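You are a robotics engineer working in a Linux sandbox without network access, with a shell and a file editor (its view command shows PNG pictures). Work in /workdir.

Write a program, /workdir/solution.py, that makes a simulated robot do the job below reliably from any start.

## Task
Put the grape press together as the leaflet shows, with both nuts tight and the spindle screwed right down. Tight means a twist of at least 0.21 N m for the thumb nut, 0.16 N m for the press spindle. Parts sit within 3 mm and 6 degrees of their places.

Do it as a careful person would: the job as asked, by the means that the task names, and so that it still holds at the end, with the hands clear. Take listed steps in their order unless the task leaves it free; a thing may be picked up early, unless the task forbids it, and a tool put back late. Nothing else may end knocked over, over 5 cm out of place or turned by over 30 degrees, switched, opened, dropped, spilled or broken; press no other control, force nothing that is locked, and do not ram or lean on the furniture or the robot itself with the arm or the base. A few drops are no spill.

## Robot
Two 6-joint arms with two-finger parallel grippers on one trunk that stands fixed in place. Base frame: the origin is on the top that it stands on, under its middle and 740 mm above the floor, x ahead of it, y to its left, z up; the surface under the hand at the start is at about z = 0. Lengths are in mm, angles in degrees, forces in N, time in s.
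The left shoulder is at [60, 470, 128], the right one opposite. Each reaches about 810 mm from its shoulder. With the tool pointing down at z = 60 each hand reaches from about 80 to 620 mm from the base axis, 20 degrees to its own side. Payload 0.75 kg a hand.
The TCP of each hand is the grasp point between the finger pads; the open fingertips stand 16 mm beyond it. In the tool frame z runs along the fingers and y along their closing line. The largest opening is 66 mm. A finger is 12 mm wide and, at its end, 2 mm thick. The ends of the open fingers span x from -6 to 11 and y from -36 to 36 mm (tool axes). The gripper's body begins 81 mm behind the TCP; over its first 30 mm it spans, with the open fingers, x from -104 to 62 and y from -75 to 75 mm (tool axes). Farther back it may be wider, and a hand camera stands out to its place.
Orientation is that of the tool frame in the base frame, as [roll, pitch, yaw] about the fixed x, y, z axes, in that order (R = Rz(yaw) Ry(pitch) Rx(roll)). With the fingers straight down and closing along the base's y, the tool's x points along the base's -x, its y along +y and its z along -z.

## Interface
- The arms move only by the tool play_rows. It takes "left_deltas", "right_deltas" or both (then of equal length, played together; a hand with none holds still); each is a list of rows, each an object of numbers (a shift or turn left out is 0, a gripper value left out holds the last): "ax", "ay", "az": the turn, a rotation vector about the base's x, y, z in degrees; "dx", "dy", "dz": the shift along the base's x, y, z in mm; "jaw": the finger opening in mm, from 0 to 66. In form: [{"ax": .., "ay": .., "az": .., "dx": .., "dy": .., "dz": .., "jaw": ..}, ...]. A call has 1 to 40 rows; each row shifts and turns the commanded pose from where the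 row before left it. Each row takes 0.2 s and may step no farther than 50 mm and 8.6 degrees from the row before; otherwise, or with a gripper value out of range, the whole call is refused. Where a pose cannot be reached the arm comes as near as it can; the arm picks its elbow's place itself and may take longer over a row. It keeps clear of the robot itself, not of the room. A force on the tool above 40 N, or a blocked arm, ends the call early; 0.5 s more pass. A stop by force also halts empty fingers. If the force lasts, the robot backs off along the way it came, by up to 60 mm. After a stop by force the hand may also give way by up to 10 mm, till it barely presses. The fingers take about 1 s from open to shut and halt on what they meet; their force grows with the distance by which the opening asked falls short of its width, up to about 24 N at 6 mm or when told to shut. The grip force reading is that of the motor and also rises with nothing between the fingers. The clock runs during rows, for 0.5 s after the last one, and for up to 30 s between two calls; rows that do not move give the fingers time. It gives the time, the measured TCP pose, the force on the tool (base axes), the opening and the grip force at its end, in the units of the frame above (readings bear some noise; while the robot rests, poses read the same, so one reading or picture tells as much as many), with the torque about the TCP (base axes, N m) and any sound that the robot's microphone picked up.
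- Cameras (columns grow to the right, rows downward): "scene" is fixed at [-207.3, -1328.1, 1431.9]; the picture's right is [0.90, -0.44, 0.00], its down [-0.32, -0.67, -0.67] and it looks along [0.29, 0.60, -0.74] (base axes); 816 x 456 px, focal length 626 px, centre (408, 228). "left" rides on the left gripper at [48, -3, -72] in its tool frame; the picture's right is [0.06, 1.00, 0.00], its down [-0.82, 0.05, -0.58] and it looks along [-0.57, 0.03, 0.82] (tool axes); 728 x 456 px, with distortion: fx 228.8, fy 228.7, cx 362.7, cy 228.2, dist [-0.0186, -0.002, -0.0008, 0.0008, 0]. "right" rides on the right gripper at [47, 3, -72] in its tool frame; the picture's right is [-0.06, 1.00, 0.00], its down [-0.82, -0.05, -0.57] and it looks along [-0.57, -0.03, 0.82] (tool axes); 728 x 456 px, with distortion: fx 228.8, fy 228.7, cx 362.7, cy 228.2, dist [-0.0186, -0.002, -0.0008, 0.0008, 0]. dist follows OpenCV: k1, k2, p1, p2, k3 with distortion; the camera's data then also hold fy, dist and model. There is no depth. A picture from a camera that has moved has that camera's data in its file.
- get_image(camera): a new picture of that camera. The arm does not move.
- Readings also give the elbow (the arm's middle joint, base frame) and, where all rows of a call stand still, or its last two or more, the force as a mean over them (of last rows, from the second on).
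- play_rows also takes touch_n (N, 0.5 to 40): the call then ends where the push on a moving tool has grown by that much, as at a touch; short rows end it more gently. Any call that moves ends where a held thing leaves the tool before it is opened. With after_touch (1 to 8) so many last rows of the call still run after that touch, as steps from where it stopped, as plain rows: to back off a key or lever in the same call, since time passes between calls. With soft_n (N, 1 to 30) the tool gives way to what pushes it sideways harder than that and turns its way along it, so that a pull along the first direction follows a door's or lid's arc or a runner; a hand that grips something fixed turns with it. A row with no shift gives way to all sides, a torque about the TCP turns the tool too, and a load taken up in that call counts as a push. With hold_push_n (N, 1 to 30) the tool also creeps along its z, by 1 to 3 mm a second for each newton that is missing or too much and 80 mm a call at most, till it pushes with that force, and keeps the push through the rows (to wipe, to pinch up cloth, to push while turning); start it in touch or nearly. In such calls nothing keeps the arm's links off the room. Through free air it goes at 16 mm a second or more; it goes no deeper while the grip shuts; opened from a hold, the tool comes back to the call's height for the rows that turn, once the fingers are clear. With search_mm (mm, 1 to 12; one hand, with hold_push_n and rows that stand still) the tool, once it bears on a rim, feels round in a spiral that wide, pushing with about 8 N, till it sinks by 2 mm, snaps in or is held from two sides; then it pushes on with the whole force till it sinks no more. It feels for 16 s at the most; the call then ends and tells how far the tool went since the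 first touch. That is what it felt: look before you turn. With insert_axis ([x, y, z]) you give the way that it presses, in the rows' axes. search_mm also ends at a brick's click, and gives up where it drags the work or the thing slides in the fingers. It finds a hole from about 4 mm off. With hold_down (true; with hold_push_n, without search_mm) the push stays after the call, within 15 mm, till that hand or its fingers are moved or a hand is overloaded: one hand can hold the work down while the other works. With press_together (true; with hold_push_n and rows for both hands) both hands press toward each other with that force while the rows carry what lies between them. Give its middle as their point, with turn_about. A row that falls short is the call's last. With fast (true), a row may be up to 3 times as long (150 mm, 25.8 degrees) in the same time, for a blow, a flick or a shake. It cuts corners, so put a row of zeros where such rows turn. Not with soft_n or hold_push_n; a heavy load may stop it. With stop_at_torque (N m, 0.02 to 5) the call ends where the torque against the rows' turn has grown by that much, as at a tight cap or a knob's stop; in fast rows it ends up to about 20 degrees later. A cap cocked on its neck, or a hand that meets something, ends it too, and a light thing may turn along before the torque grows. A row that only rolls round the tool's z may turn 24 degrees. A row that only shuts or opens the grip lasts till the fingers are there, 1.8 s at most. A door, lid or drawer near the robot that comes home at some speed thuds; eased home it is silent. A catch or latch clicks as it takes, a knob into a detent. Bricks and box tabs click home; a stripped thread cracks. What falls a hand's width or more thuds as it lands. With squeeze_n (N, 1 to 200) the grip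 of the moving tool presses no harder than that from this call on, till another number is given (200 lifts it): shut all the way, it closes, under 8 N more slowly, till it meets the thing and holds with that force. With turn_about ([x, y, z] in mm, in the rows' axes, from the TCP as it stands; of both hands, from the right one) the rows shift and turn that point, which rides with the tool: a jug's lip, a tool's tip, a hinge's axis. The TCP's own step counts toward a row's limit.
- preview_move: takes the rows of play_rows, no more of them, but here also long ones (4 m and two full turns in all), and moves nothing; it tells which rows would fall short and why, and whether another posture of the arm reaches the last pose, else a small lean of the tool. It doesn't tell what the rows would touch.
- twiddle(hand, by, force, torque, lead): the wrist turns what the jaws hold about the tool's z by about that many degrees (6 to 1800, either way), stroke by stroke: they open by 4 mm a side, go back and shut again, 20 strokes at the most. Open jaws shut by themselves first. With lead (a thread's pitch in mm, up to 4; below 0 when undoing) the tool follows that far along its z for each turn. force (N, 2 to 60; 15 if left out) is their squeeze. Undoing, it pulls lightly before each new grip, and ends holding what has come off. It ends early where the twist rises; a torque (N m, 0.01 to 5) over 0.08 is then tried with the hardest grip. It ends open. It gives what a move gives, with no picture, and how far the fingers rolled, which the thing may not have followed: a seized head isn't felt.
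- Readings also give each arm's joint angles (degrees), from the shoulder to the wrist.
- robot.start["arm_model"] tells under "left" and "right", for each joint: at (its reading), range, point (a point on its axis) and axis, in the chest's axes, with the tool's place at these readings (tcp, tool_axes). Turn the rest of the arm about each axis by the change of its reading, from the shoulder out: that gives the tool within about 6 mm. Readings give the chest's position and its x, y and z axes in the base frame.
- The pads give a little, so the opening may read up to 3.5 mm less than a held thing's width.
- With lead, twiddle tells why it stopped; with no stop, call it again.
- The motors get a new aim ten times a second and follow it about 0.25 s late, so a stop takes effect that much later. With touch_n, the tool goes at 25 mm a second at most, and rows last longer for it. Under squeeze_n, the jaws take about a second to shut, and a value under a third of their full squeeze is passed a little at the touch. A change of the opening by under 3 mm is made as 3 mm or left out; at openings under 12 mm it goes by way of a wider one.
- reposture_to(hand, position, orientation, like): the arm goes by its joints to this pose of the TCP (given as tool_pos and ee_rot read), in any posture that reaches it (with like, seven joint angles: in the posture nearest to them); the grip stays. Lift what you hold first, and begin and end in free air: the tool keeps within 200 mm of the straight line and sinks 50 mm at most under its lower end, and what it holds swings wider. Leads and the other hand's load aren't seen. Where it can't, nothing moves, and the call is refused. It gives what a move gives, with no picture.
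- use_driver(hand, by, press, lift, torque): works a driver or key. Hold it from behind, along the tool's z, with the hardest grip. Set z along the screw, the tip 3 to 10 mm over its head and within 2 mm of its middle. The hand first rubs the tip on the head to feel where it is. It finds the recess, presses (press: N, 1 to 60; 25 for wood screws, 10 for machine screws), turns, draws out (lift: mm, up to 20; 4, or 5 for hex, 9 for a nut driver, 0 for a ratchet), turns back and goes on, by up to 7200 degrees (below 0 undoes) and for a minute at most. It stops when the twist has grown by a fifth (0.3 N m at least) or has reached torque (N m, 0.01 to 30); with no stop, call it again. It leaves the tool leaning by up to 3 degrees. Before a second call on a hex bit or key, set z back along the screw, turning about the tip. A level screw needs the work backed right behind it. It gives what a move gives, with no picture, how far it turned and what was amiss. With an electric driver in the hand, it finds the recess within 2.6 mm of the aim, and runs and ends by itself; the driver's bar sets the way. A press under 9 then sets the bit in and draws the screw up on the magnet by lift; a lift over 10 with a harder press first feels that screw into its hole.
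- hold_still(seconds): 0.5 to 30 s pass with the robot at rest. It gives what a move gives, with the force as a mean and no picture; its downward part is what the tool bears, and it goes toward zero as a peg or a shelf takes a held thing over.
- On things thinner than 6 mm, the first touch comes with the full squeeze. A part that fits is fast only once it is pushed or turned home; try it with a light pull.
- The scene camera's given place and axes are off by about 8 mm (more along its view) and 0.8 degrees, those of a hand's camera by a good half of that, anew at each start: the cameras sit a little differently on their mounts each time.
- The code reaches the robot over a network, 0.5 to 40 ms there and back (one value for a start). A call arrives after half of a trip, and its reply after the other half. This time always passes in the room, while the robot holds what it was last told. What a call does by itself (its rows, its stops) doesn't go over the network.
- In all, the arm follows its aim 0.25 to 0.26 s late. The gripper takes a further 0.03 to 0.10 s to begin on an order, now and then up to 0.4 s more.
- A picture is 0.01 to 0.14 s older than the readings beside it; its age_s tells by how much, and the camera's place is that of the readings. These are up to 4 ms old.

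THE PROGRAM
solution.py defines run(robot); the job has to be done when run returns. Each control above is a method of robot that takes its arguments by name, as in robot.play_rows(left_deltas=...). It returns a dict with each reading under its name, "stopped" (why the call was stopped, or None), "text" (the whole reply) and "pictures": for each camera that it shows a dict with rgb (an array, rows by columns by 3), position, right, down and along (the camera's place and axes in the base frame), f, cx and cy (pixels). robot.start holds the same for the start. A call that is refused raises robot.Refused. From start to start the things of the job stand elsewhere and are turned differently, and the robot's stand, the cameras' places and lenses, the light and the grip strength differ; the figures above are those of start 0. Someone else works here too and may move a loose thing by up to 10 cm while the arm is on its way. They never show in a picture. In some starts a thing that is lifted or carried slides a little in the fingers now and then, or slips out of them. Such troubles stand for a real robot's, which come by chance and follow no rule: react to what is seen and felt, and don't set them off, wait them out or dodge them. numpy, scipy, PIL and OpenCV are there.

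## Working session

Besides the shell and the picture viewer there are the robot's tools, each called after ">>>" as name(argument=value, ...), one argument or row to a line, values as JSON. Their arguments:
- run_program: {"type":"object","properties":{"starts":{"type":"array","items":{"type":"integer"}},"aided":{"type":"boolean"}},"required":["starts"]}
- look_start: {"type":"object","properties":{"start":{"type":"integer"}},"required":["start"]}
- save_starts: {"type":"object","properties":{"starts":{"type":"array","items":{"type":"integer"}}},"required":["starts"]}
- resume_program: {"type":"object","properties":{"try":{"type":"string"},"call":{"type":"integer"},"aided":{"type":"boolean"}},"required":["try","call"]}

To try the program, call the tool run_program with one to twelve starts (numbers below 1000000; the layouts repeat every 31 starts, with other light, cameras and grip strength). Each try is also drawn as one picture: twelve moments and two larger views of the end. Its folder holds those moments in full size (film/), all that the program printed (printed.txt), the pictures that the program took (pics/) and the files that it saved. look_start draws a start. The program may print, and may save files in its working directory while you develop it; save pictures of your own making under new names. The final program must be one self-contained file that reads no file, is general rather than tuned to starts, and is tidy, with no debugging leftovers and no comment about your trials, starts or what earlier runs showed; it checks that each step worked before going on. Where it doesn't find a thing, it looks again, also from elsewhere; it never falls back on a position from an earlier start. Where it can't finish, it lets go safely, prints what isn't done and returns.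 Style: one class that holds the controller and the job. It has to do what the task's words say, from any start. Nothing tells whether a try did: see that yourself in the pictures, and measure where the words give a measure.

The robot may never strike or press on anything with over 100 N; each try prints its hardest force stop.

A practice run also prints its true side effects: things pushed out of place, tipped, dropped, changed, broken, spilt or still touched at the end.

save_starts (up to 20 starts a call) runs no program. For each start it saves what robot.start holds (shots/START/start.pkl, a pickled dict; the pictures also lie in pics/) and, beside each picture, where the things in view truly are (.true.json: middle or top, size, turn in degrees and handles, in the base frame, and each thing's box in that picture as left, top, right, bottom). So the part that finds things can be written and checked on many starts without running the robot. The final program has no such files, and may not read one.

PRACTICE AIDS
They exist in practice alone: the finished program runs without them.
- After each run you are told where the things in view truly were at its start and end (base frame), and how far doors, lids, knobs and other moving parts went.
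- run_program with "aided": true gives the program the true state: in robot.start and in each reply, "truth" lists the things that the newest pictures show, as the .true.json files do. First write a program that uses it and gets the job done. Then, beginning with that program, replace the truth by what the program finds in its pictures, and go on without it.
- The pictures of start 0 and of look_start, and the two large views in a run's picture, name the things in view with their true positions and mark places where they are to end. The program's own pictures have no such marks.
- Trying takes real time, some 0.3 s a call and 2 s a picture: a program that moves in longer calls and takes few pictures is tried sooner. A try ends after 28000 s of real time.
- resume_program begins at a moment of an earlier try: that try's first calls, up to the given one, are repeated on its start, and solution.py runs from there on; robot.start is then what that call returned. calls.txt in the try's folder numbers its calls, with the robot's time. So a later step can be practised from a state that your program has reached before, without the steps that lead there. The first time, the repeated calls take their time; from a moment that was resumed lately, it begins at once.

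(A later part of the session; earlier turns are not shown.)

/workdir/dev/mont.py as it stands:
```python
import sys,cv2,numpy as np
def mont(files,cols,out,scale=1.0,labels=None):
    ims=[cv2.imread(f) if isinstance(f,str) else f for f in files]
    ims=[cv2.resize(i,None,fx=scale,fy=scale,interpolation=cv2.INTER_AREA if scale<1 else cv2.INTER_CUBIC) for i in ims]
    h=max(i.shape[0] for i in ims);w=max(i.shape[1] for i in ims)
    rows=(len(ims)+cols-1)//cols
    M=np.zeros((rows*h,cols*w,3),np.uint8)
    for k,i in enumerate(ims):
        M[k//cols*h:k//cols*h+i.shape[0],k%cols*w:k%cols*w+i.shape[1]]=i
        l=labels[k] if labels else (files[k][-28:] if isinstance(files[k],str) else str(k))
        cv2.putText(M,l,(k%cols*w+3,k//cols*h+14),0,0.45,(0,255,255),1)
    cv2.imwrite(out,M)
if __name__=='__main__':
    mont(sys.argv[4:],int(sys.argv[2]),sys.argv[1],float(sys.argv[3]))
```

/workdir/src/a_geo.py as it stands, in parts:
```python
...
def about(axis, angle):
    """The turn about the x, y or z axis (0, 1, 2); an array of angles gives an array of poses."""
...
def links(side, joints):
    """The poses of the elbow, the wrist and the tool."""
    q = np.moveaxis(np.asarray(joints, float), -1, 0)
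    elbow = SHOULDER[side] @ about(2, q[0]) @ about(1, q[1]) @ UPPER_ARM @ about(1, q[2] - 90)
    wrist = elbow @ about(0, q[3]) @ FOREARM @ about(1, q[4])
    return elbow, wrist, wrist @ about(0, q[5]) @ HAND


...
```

```bash
cd /workdir; cat > dev/t.py <<'E'
import pickle,sys,cv2,numpy as np
from mont import mont
np.set_printoptions(linewidth=200,suppress=True,precision=2)
ims=[]
for s in(12,11):
    L=pickle.load(open(f'../runs/009_start{s}/log.pkl','rb'))
    ims+=[r['pictures'][k['camera']]['rgb'][...,::-1] for n,k,r in L if n=='get_image'][:6]
mont(ims,3,'../tmp/a.png',.7)
D=pickle.load(open('../runs/009_start12/data.pkl','rb'))
for side,q0,goal,aim,q,way,moved,bias in D:
    if side=='right': print('mv',(goal-q0).round(1),'err',(q-goal),'lag',aim-q)
E
cd dev; python t.py
```

```text
mv [  0. -12.   0.   0.  12.   0.] err [ 0.09  0.36 -0.08 -0.02  0.22 -0.02] lag [-0.11 -1.36  0.23  0.02  0.08  0.  ]
mv [-23.4  -6.    3.    0.    1.8 -23.1] err [-0.58  0.02 -0.45  0.61  0.24 -0.47] lag [ 0.33 -1.28  0.95 -0.62 -0.32  0.17]
mv [ 0.7  0.2  0.3 -0.6 -0.3  0.6] err [-0.17 -0.01  0.09  0.29  0.23 -0.17] lag [ 0.82  0.74  0.72 -0.59 -0.3   0.81]
mv [ -3.3   7.1  -5.2  -9.1 -22.4  -4.3] err [ 0.2  -0.05  0.28  0.29 -0.56  0.02] lag [ 0.07  0.79 -0.53 -0.79 -0.22  0.27]
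mv [ 33.8 -15.5  13.6  15.8  26.5  37.6] err [ 0.73 -0.44 -0.27 -0.84  0.11  0.77] lag [-0.1  -0.78  0.83  0.53  0.1   0.06]
mv [-58.7  -4.6  10.2  -6.5  -9.1 -61.3] err [-0.78  0.4  -0.64  0.82  0.45 -0.58] lag [ 0.4  -1.25  1.39 -0.99 -0.78  0.27]
mv [ 55.6  26.8 -26.8  -0.7 -14.6   0.6] err [-0.46 -0.04  1.19  0.32 -0.06  0.33] lag [ 1.12  0.89 -0.99 -0.92 -0.47  0.34]
mv [ 18.4  -7.4  15.3 -21.5  -7.3 118.1] err [-15.36   5.41 -11.67  16.8    5.58 -95.07] lag [ 16.35  -6.48  12.04 -17.5   -5.86  95.52]
mv [-5.3 -2.9  8.4  5.1 -6.5 93.8] err [ -1.94  -5.66   9.73   0.43 -14.92 -25.96] lag [ 13.18   0.88  -1.2  -12.51  10.87  92.96]
mv [  4.7 -23.9  17.6  -1.2  -2.8 -91.3] err [ -7.72  11.44 -13.6    5.64  19.1  -15.3 ] lag [ 20.82 -12.28  15.32 -18.37 -12.67  99.88]
mv [ -10.2   15.7  -10.5   15.6   -0.5 -103.2] err [ 15.89   3.56  -6.18 -26.32   8.58  18.24] lag [  2.11 -10.41  16.42  10.05 -15.4   77.04]
mv [  4.8  -1.1   2.9   4.4  -9.5 -17. ] err [  2.75  -0.93   1.12 -10.38   3.15  12.22] lag [  4.63 -10.38  14.45  12.44 -15.73  70.29]
mv [ -4.6  24.8 -34.4  11.   16.3  85.9] err [  4.66 -24.88  34.54 -11.11 -16.42 -85.84] lag [  0.34  16.22 -20.76  20.38   2.01 160.39]
mv [-27.5  14.4 -21.1  36.2  13.9  27.5] err [ -3.57  -1.77  -3.94  -2.02   3.68 -34.09] lag [  5.29  10.52  -6.45  19.09  -6.75 168.73]
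mv [ 47.4   0.4   6.  -47.9  -4.3 209.2] err [ -26.91    6.74   -4.64   43.19   16.9  -103.57] lag [ 31.63   3.19  -2.03 -25.08 -22.84 262.08]
mv [  5.4   4.2 -16.2 -18.2  -2.5   6.2] err [ -5.67   2.77   5.08  17.77  14.19 -19.49] lag [ 29.23   2.46  -9.49 -29.96 -32.03 250.3 ]
mv [  5.7  -5.2   3.8 -17.8 -20.6  19.5] err [ -5.78   5.33  -3.45  17.6   20.8  -20.08] lag [ 33.3   -4.03  -3.52 -42.23 -48.57 264.59]
mv [  5.8  -6.    6.4 -17.6 -23.1  20.1] err [ -5.83   5.86  -4.95  17.02  22.94 -20.82] lag [ 37.4   -8.3    0.39 -53.97 -65.27 279.39]
mv [  5.8  -5.9   4.9 -17.  -22.9  20.8] err [ -5.81   6.01  -4.66  16.72  23.12 -21.01] lag [ 41.46 -12.55   3.57 -65.58 -81.51 294.16]
mv [  5.8  -6.    4.7 -16.7 -23.1  21. ] err [ -5.8    6.02  -4.64  16.56  23.14 -21.06] lag [ 45.51 -16.76   6.8  -77.13 -97.72 308.91]
mv [  5.8  -6.4   6.9 -16.6 -24.9  21.1] err [ -5.81   6.43  -6.82  16.55  24.92 -21.09] lag [  49.59  -21.39   12.23  -88.71 -115.69  323.68]
mv [  8.5  -6.7  -1.3 -16.6 -16.5  23.8] err [ -8.69   6.68   1.35  17.01  16.51 -23.76] lag [  56.53  -26.14    7.86 -100.76 -124.73  341.12]
mv [  8.7  -8.6   6.6 -17.  -22.5  23.8] err [ -8.7    8.58  -6.53  17.05  22.47 -23.67] lag [  62.62  -32.72   15.79 -112.71 -142.25  357.66]
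mv [  8.7  -9.1   9.3 -17.1 -24.7  23.7] err [ -8.75   9.12  -9.12  17.11  24.59 -23.28] lag [  68.76  -39.27   22.95 -124.7  -160.1   373.85]
mv [  8.7  -9.1   9.1 -17.1 -24.6  23.3] err [ -8.95   9.54  -9.8   17.61  24.65 -22.75] lag [  75.08  -46.07   30.02 -137.18 -177.37  389.61]
mv [  8.9  -9.5   9.8 -17.6 -24.7  22.7] err [ -9.11   9.85 -10.33  18.47  24.7  -22.12] lag [  81.51  -53.06   37.4  -150.36 -194.68  404.9 ]
mv [  9.1 -10.2  12.4 -18.5 -26.4  22.1] err [ -9.29  10.37 -12.69  19.09  26.45 -21.7 ] lag [  88.07  -60.48   46.99 -163.92 -213.72  419.97]
mv [  7.7  -7.   -1.  -19.1 -16.2  20.1] err [ -7.94   6.91   1.08  20.36  16.08 -19.28] lag [  93.22  -64.27   41.12 -178.55 -221.87  432.74]
mv [  7.9  -8.9   7.  -20.4 -22.1  19.3] err [ -7.86   8.91  -6.97  20.24  22.16 -19.24] lag [  98.71  -71.12   49.41 -192.69 -239.21  446.2 ]
mv [  7.9  -9.5   9.8 -20.2 -24.4  19.2] err [ -7.85   9.46  -9.76  20.25  24.4  -19.22] lag [ 104.2   -77.9    57.08 -206.86 -256.96  459.65]
mv [  7.8  -9.5   9.8 -20.3 -24.4  19.2] err [ -7.85   9.46  -9.73  20.25  24.38 -19.23] lag [ 109.69  -84.52   63.88 -221.03 -274.01  473.12]
mv [  7.8  -9.5   9.7 -20.2 -24.4  19.2] err [ -7.85   9.46  -9.73  20.25  24.38 -19.23] lag [ 115.18  -91.14   70.69 -235.21 -291.08  486.58]
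mv [  7.8  -9.8  11.8 -20.2 -26.1  19.2] err [ -7.84   9.79 -11.76  20.24  26.07 -19.24] lag [ 120.67  -98.09   79.53 -249.37 -309.83  500.05]
mv [-48.3 -48.2  46.3 -20.2 -22.2  17.7] err [ 48.26  48.2  -46.3   20.24  22.21 -17.74] lag [  69.55 -143.35  122.31 -263.34 -324.    511.84]
```

```bash
cd /workdir; cat > dev/t.py <<'E'
import pickle,sys,cv2,numpy as np
np.set_printoptions(linewidth=200,suppress=True,precision=2)
for s in(1,7,9,11,12,4):
  D=pickle.load(open(f'../runs/009_start{s}/data.pkl','rb'))
  print(s,[(h,sum(abs(d[3]-d[4]).max()<3 for d in D if d[0]==h)) for h in('left','right')])
D=pickle.load(open('../runs/009_start9/data.pkl','rb'))
for side,q0,goal,aim,q,way,moved,bias in D:
    if side=='right': print('mv',(goal-q0).round(1),'err',(q-goal),'lag',aim-q)
E
cd dev; python t.py
```

```text
1 [('left', np.int64(8)), ('right', np.int64(34))]
7 [('left', np.int64(30)), ('right', np.int64(34))]
9 [('left', np.int64(8)), ('right', np.int64(7))]
11 [('left', np.int64(31)), ('right', np.int64(7))]
12 [('left', np.int64(8)), ('right', np.int64(7))]
4 [('left', np.int64(11)), ('right', np.int64(6))]
mv [  0. -12.   0.   0.  12.   0.] err [ 0.45  0.04 -0.22 -0.04  0.1   0.35] lag [-0.4  -1.04  0.23 -0.    0.2  -0.3 ]
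mv [-1.6  9.1 -5.5 -0.  -4.1 -1.4] err [ 0.14  0.65 -0.15  0.05 -0.18 -0.04] lag [-0.39  0.32 -0.35 -0.04 -0.18 -0.26]
mv [-0.1 -1.   0.6 -0.   0.2 -0. ] err [-0.23 -0.16  0.07  0.14 -0.32 -0.29] lag [-0.12 -1.32  0.53 -0.12 -0.05 -0.01]
mv [ -3.2   7.2  -5.2  -8.9 -21.9  -4.2] err [-0.14  0.15 -0.    0.2   0.09 -0.21] lag [-0.05  0.48 -0.44 -0.5  -0.33  0.06]
mv [ 34.1 -15.7  13.9  15.9  25.9  37.8] err [ 0.64 -0.4  -0.53 -0.61  0.57  0.71] lag [-0.24 -1.07  1.09  0.56 -0.28 -0.14]
mv [-58.6  -4.6  10.5  -6.7  -9.6 -61.2] err [-0.65 -0.23 -0.03  0.62  0.16 -0.7 ] lag [ 0.1  -0.9   0.95 -0.68 -0.73  0.17]
mv [ 54.7  11.5  -9.1  -0.5 -16.8   0.9] err [ 0.02  0.37  0.68 -0.02 -0.45  0.09] lag [ 0.38  0.65 -0.74 -0.49 -0.04  0.23]
mv [ 23.   -6.2  12.2 -22.3  -3.  123.4] err [-0.01  0.28 -0.78 -0.14  1.08 -5.07] lag [ 0.4  -1.48  1.24 -0.18 -1.22  5.39]
mv [-26.6   1.2  -0.9  23.4  -4.5  -2. ] err [-0.04  0.71 -0.69 -0.12  0.81 -1.22] lag [-0.06 -0.12  0.72  0.44 -1.63  4.7 ]
mv [   3.6  -30.3   20.1   -0.8  -10.7 -115.2] err [-0.58 -0.68 -0.02  0.81  0.02 -1.34] lag [ 0.98 -1.22  1.53 -0.76 -1.14  5.61]
mv [ -22.5   28.8  -17.8   21.5   13.3 -122.1] err [ 0.15  1.06 -0.36 -0.34  0.63  0.97] lag [ 0.17 -0.49  0.89  0.16 -1.37  4.24]
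mv [ 26.5   0.4  -1.3 -22.9  -4.    6.1] err [-0.18  0.3  -0.26  0.12  0.02 -0.46] lag [ 0.89 -0.48  1.07 -0.61 -1.68  5.44]
mv [ -2.3  20.1 -22.2   0.7  12.   98. ] err [ 0.22 -0.07  0.31 -0.05 -0.14  0.36] lag [ 0.13 -0.32  0.67 -0.09 -1.05  4.99]
mv [-28.1  -7.1   6.   25.2   3.9 -65.3] err [ 0.04 -0.08 -0.01 -0.21 -0.03  0.3 ] lag [ 0.15 -2.26  1.77  0.16 -1.32  4.2 ]
mv [ 53.6  -1.1   1.5 -50.   -0.2 187.6] err [ -3.97  -0.39   0.3    3.55   0.14 -15.59] lag [ 4.63 -1.82  1.44 -4.05 -1.28 20.48]
mv [-22.5  26.3 -40.4  21.5  16.1 -88. ] err [ 1.8   4.21 -5.4  -4.68  4.51 -2.5 ] lag [ 1.15 -4.17  5.94  2.06 -5.93 17.7 ]
mv [ -1.8  -6.6  14.2   4.7 -11.    2.5] err [ 0.49  1.31 -1.13 -1.14  1.13 -0.36] lag [ 1.19 -6.22  6.45  1.86 -6.25 17.91]
mv [-0.5 -2.   4.1  1.1 -3.5  0.4] err [ 0.08 -0.46  1.3  -0.1  -0.54  0.23] lag [ 1.26 -5.36  4.81  1.62 -5.38 17.57]
mv [-0.1  0.5 -1.3  0.1  0.5 -0.2] err [ 0.01 -0.24  0.06 -0.    0.18  0.28] lag [ 1.27 -3.26  4.14  1.52 -5.12 17.51]
mv [-0.   0.2 -0.1  0.  -0.2 -0.3] err [-0.01  0.11 -0.23  0.    0.42 -0.24] lag [ 1.29 -3.44  4.43  1.52 -5.36 17.27]
mv [ 0.  -0.5  2.4 -0.  -2.2  0.2] err [-0.04  0.56 -0.56  0.    0.41 -0.27] lag [ 1.33 -5.96  5.72  1.52 -6.07 17.31]
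mv [ 2.7 -0.9 -7.4 -0.   7.9  3. ] err [-0.02  0.15 -0.76  0.09  0.41  0.08] lag [ 1.8  -5.95  5.32  1.43 -5.76 17.72]
mv [ 0.  -2.1  8.7 -0.1 -6.4 -0.1] err [ 0.2  -0.22  0.65  0.09 -0.63  0.29] lag [ 1.58 -5.68  5.44  1.43 -5.6  17.52]
mv [-0.2 -0.3  2.1 -0.1 -1.6 -0.3] err [ 0.02 -0.16  0.38  0.2  -0.23 -0.27] lag [ 1.26 -5.58  5.25  1.32 -5.57 17.41]
mv [-0.   0.2 -0.4 -0.2  0.2  0.3] err [-0.12 -0.15  0.22  0.19 -0.29  0.19] lag [ 1.41 -3.48  4.14  1.33 -5.51 17.75]
mv [ 0.1  0.1 -0.2 -0.2  0.3 -0.2] err [ 0.03 -0.08  0.06  0.18 -0.29  0.43] lag [ 1.74 -3.45  4.15  1.34 -5.5  17.5 ]
mv [-0.  -0.3  2.  -0.2 -1.4 -0.4] err [ 0.12 -0.37  0.76  0.11 -0.3  -0.19] lag [ 1.65 -5.1   4.41  1.42 -5.34 17.4 ]
mv [ -1.7   3.8 -14.5  -0.1  10.6  -1.4] err [-0.01  0.15 -0.77  0.21  0.51 -0.27] lag [ 1.26 -3.37  4.41  1.31 -5.34 17.61]
mv [ 0.  -2.1  8.8 -0.2 -6.6  0.3] err [-0.1   0.35 -0.1   0.22  0.04  0.32] lag [ 1.36 -5.68  5.28  1.31 -5.83 17.81]
mv [ 0.1 -0.9  2.9 -0.2 -2.3 -0.3] err [ 0.23 -0.29  0.46 -0.   -0.17 -0.  ] lag [ 1.53 -5.28  4.79  1.52 -5.65 17.31]
mv [-0.2  0.3 -0.5  0.   0.2  0. ] err [-0.16 -0.27 -0.17 -0.02 -0.35 -0.3 ] lag [ 1.26 -3.09  4.1   1.54 -5.46 17.6 ]
mv [0.2 0.3 0.2 0.  0.4 0.3] err [ 0.15 -0.07  0.36  0.01  0.01  0.03] lag [ 1.56 -3.11  4.69  1.51 -5.11 17.88]
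mv [-0.2 -0.3  1.7 -0.  -1.7 -0. ] err [-0.27  0.23 -0.09  0.1  -0.04  0.32] lag [ 1.37 -5.35  4.88  1.42 -5.66 17.59]
mv [-54.9 -38.6  34.6  -0.1   3.9  -1.8] err [ 0.68  0.77  0.68 -0.1  -2.25  0.16] lag [ 0.61 -6.05  4.18  1.63 -2.99 17.36]
```

View /workdir/tmp/a.png

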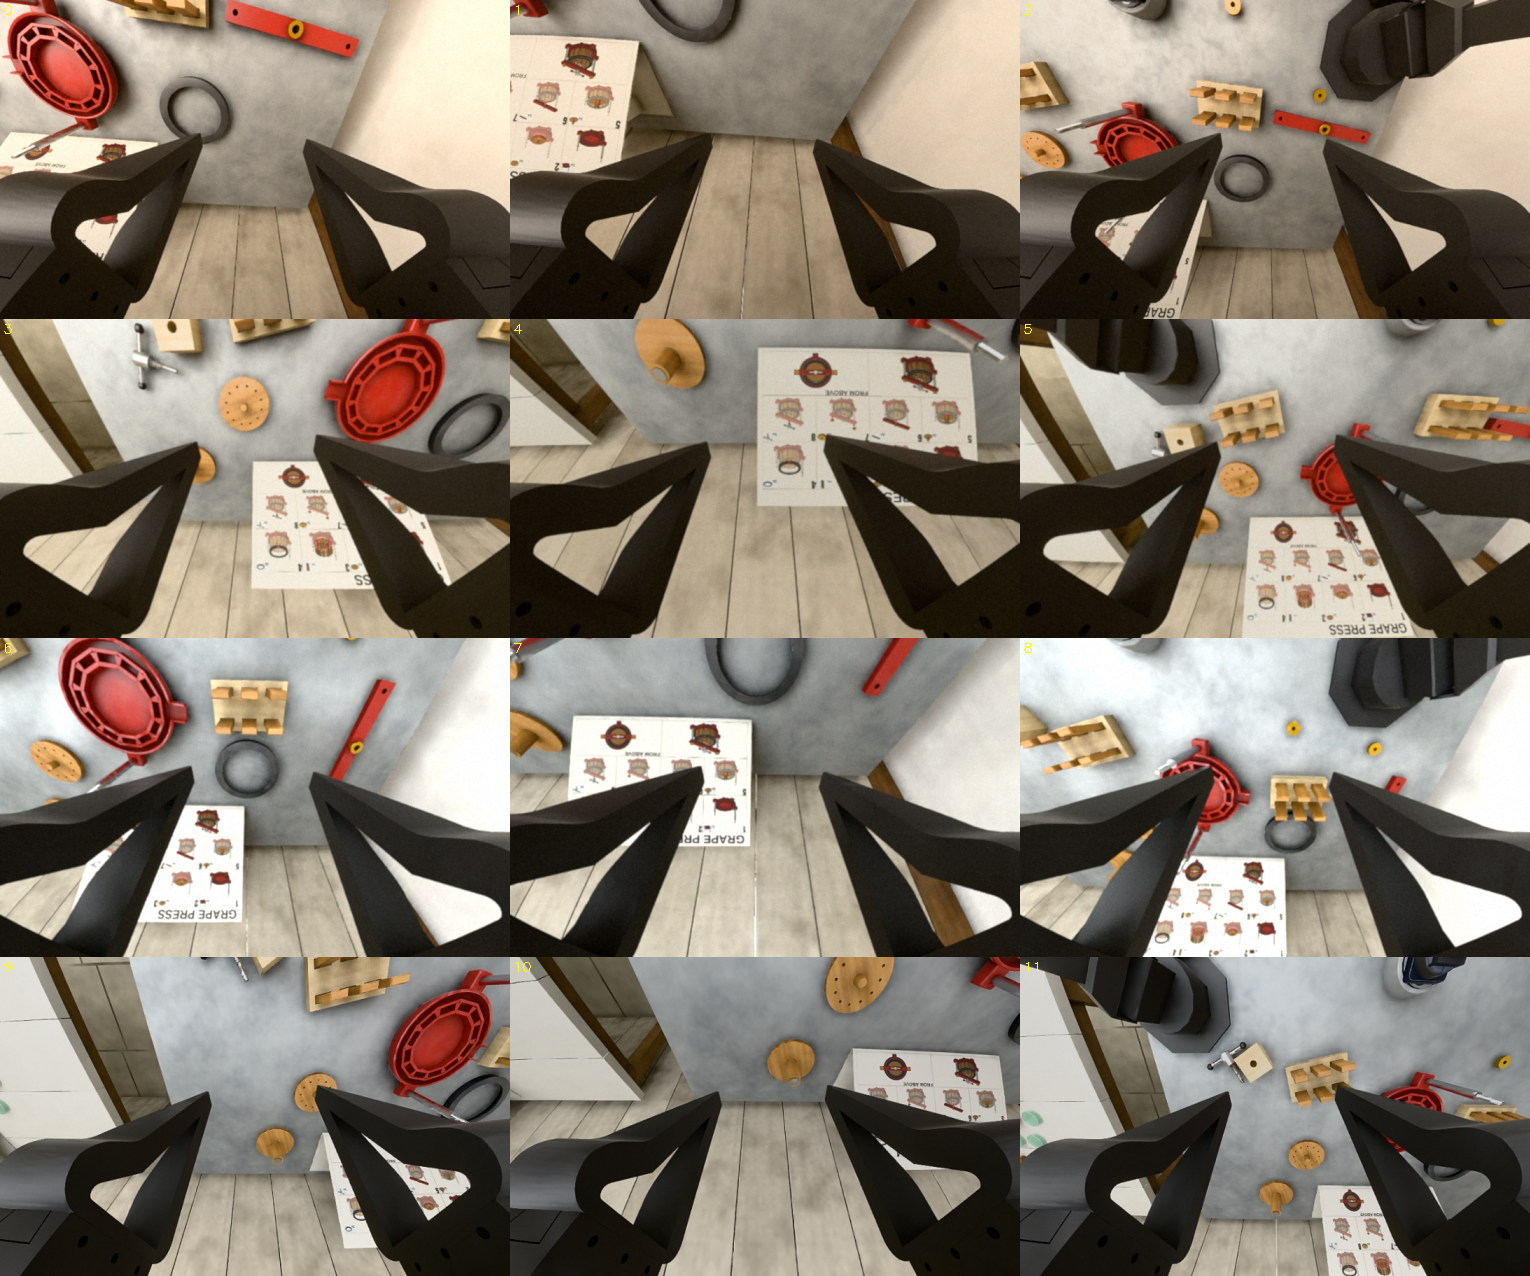

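```bash
cd /workdir; cat > dev/t.py <<'E'
import pickle,sys,cv2,numpy as np
sys.path.insert(0,'../src');from a_geo import *
np.set_printoptions(linewidth=200,suppress=True,precision=2,floatmode='fixed',sign=' ')
for s,h in((7,'right'),(1,'right'),(11,'left')):
  D=[d for d in pickle.load(open(f'../runs/009_start{s}/data.pkl','rb')) if d[0]==h]
  print(s)
  for side,q0,goal,aim,q,way,moved,bias in D[-19:-1] if s!=1 else D[-13:-1]:
    T=links(h,[q,goal])[2];e=(about(2,-q[0])[:3,:3]@(T[0,:3,3]-T[1,:3,3]))
    print('mv',(goal-q0)[:5],'err',(q-goal)[:5],'lag',(aim-q)[:5],e.round(1))
E
cd dev; python t.py
```

```text
7
mv [-20.59   3.63 -10.14  26.62  12.69] err [-0.48  0.11 -0.83  0.96  0.11] lag [ 0.07  0.06 -0.38 -0.51  0.18] [ 1.20 -0.70  3.20]
mv [ 0.48 -2.47  9.61 -0.96 -6.53] err [-0.07  0.21 -0.14  0.10  0.02] lag [ 0.50 -2.11  0.50 -0.85 -0.37] [ 0.70 -0.20 -1.00]
mv [ 0.07 -0.86  3.10 -0.10 -2.34] err [ 0.02 -0.19  0.39 -0.00 -0.20] lag [ 0.45 -1.86  0.08 -0.75 -0.16] [-0.60  0.20 -0.50]
mv [-0.02  0.19 -0.39  0.00  0.20] err [ 0.31 -0.14  0.00 -0.42 -0.56] lag [ 0.17  0.22 -0.81 -0.33  0.20] [ 1.60  1.00  1.10]
mv [-0.31  0.14 -0.00  0.42  0.56] err [ 0.01 -0.04 -0.33 -0.10  0.17] lag [-0.05  0.22 -0.48 -0.12  0.20] [ 0.10 -0.30  2.00]
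mv [-0.01 -0.38  2.54  0.10 -1.96] err [-0.18  0.03  0.37  0.31 -0.40] lag [ 0.14 -1.82 -0.18 -0.53  0.05] [ 0.50 -0.40 -2.10]
mv [ 2.59 -1.29 -6.94 -0.31  8.23] err [ 0.05  0.13 -0.49 -0.01  0.17] lag [ 0.40 -1.93 -0.58 -0.74  0.36] [ 0.60  0.40  1.50]
mv [-0.05 -1.92  8.17  0.01 -6.05] err [-0.12 -0.49  0.46 -0.11 -0.06] lag [ 0.04 -1.41 -0.18 -0.64 -0.13] [-2.00 -1.30  1.40]
mv [ 0.12 -0.00  2.23  0.11 -2.13] err [ 0.10 -0.19  0.57 -0.31 -0.46] lag [ 0.40 -1.22 -0.61 -0.44  0.32] [-0.20 -0.30 -1.50]
mv [-0.10  0.19 -0.57  0.31  0.46] err [-0.22 -0.10 -0.36  0.20  0.35] lag [ 0.16  0.54 -1.08 -0.34  0.43] [-0.50 -1.00  2.60]
mv [ 0.22  0.10  0.36 -0.20 -0.35] err [ 0.14 -0.13  0.32  0.41 -0.22] lag [ 0.45  0.57 -0.51 -0.54  0.15] [-0.30  2.50 -0.70]
mv [-0.14 -0.20  1.70 -0.41 -1.49] err [-0.03  0.10 -0.02 -0.29  0.13] lag [ 0.02 -1.59 -0.39 -0.58 -0.04] [-0.20 -1.20 -0.70]
mv [ -1.50   3.71 -14.23   0.29  10.31] err [ 0.04  0.09 -0.36 -0.11  0.07] lag [-0.02  0.36 -1.04  0.04  0.53] [ 0.60 -0.10  1.10]
mv [-0.04 -2.01  8.28  0.11 -6.07] err [-0.16  0.31 -0.27  0.31  0.16] lag [ 0.17 -1.93  0.13 -0.39 -0.21] [ 0.80 -0.10 -1.00]
mv [ 0.16 -0.84  3.02 -0.31 -2.38] err [-0.06 -0.13  0.27  0.20 -0.45] lag [ 0.55 -1.71 -0.22 -0.79  0.28] [ 0.60  0.20 -0.40]
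mv [ 0.06  0.13 -0.27 -0.20  0.45] err [ 0.19  0.06 -0.54 -0.11  0.38] lag [ 0.34  0.19 -0.60 -0.49  0.37] [ 0.10  1.10  2.30]
mv [-0.19 -0.06  0.54  0.11 -0.38] err [-0.10  0.15  0.32 -0.20 -0.17] lag [-0.01  0.10 -0.09 -0.40  0.05] [ 0.10 -1.40 -2.80]
mv [ 0.10 -0.49  1.75  0.20 -1.56] err [-0.06  0.09 -0.16 -0.09  0.37] lag [ 0.52 -1.89  0.17 -0.50 -0.37] [-0.70 -0.80  0.10]
1
mv [ 2.44 -1.04 -6.96 -0.10  8.01] err [ 0.19 -0.04  0.28 -0.01 -0.44] lag [ 0.41 -1.60 -0.63 -0.73  0.45] [ 0.90  1.40 -1.10]
mv [-0.19 -1.80  7.48  0.01 -5.48] err [-0.20  0.57 -1.09 -0.10  0.62] lag [ 0.17 -2.17  1.54 -0.64 -0.90] [ 1.70 -1.80  1.20]
mv [ 0.20 -1.07  3.79  0.10 -2.83] err [ 0.08 -0.09  0.19 -0.10 -0.09] lag [ 0.53 -1.92  1.03 -0.64 -0.62] [-0.30  0.30 -0.30]
mv [-0.08  0.09 -0.19  0.10  0.09] err [-0.04 -0.16  0.00 -0.22 -0.13] lag [ 0.09 -1.85  0.08 -0.52 -0.58] [ 0.10 -1.10  1.20]
mv [ 0.04  0.16 -0.00  0.22  0.13] err [ 0.18 -0.27  0.08 -0.25 -0.49] lag [ 0.40  0.33  0.00 -0.50 -0.22] [ 0.90  0.50  1.70]
mv [-0.18 -0.05  1.96  0.25 -1.22] err [-0.14  0.14  0.51 -0.28 -0.23] lag [ 0.09  0.24  0.57 -0.46 -0.42] [-0.30 -2.00 -3.70]
mv [ -1.42   3.54 -14.57   0.28  10.62] err [-0.07  0.37 -0.57  0.22  0.40] lag [ 0.12 -0.12  0.30 -0.50 -0.29] [ 0.60  0.20  0.00]
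mv [ 0.07 -2.31  8.54 -0.22 -6.42] err [ 0.18  0.28 -0.68  0.41  0.49] lag [ 0.42 -2.29  1.80 -0.70 -1.26] [ 0.50  2.80  1.30]
mv [-0.18 -0.81  3.44 -0.41 -2.72] err [-0.07 -0.19  0.42 -0.21 -0.43] lag [ 0.05 -2.01  1.18 -0.83 -0.68] [ 0.00 -1.30 -0.70]
mv [ 0.07  0.19 -0.42  0.21  0.43] err [ 0.08 -0.34  0.78 -0.20 -0.33] lag [ 0.45  0.27 -0.48 -0.84  0.12] [-1.50 -0.10 -1.40]
mv [-0.08  0.34 -0.78  0.20  0.33] err [-0.12 -0.16  0.14 -0.20  0.12] lag [ 0.10  0.32 -0.38 -0.84 -0.10] [-1.10 -1.60  0.50]
mv [ 0.12 -0.19  1.93  0.20 -1.85] err [ 0.09 -0.13  0.32 -0.21 -0.39] lag [ 0.47 -1.60  0.33 -0.83 -0.27] [ 0.30 -0.00 -0.70]
11
mv [-21.39   6.96 -14.48  25.24  10.61] err [-0.13  0.24 -0.90 -0.23  0.26] lag [-0.38 -0.93  0.96  0.37 -0.70] [ 1.40 -1.80  2.60]
mv [ 0.13 -1.97  8.43  0.23 -6.07] err [ 0.42  0.47 -0.28 -0.30  0.22] lag [-0.34 -3.31  1.97  0.44 -1.42] [ 1.00  2.20 -2.10]
mv [-0.42 -0.94  2.93  0.30 -2.40] err [-0.22 -0.39  0.69 -0.11 -0.59] lag [-0.49 -2.78  1.20  0.48 -0.76] [-0.50 -2.00 -0.60]
mv [ 0.22  0.39 -0.69  0.11  0.59] err [ 0.07 -0.37  0.37  0.00  0.10] lag [-0.13 -0.53  0.04  0.37 -0.44] [-2.10  0.50  0.90]
mv [-0.07  0.37 -0.37 -0.00 -0.10] err [-0.10 -0.10  0.02 -0.00  0.09] lag [-0.51 -0.53  0.13  0.37 -0.42] [-0.60 -0.80  0.70]
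mv [ 0.10 -0.20  1.98  0.00 -1.78] err [ 0.07  0.21 -0.24  0.00  0.12] lag [-0.11 -2.78  1.38  0.37 -1.13] [ 0.70  0.60 -0.40]
mv [-2.68 -1.57 -6.21 -0.00  7.68] err [-0.18  0.14 -0.03  0.11 -0.21] lag [-0.41 -2.86  0.33  0.27 -0.28] [ 1.20 -1.00 -0.90]
mv [ 0.18 -1.55  6.97 -0.11 -5.32] err [ 0.19 -0.10  0.14  0.10 -0.04] lag [-0.15 -2.72  1.18  0.27 -0.90] [-0.50  1.70  0.00]
mv [-0.19 -0.29  2.34 -0.10 -2.06] err [-0.02  0.10 -0.60  0.10  0.51] lag [-0.57 -2.84  1.83  0.27 -1.42] [ 0.10  0.20  2.40]
mv [ 0.02 -0.10  0.60 -0.10 -0.51] err [-0.09 -0.01  0.32  0.10 -0.21] lag [-0.51 -2.74  1.33  0.27 -1.06] [-0.10 -0.30 -1.60]
mv [ 0.09  0.01 -0.32 -0.10  0.21] err [ 0.18 -0.08  0.08  0.01 -0.40] lag [-0.26 -2.66  0.34  0.36 -0.87] [ 1.00  1.40  0.20]
mv [-0.18 -0.16  1.81 -0.01 -1.25] err [-0.14 -0.24  0.24  0.11 -0.30] lag [-0.57 -2.57  1.12  0.26 -0.82] [-0.10 -0.70  0.50]
mv [  1.04   4.89 -15.39  -0.11  10.81] err [ 0.18 -0.23  0.31 -0.10 -0.28] lag [-0.29 -0.41 -0.11  0.48 -0.04] [-0.30  1.00  0.20]
mv [-0.18 -1.38  7.02  0.10 -5.44] err [-0.00  0.48 -0.41 -0.10  0.13] lag [-0.74 -2.97  1.40  0.47 -0.85] [ 1.70 -0.30 -1.50]
mv [ 0.00 -0.93  3.00  0.10 -2.28] err [-0.13  0.23 -0.31 -0.10  0.48] lag [-0.60 -3.05  1.59  0.47 -1.30] [-0.40 -1.40 -0.10]
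mv [ 0.13 -0.23  0.31  0.10 -0.48] err [ 0.02  0.13 -0.07 -0.00  0.04] lag [-0.25 -3.11  1.56  0.37 -1.19] [ 0.30  0.10 -0.60]
mv [-0.02 -0.13  0.07  0.00 -0.04] err [ 0.19 -0.20  0.48 -0.10 -0.48] lag [-0.43 -2.87  1.06  0.47 -0.67] [ 0.00  1.10 -1.00]
mv [-0.19 -0.09  1.48  0.10 -1.19] err [-0.28 -0.02  0.07  0.00 -0.45] lag [-0.47 -2.77  1.14  0.37 -0.73] [ 1.30 -2.10 -0.20]
```

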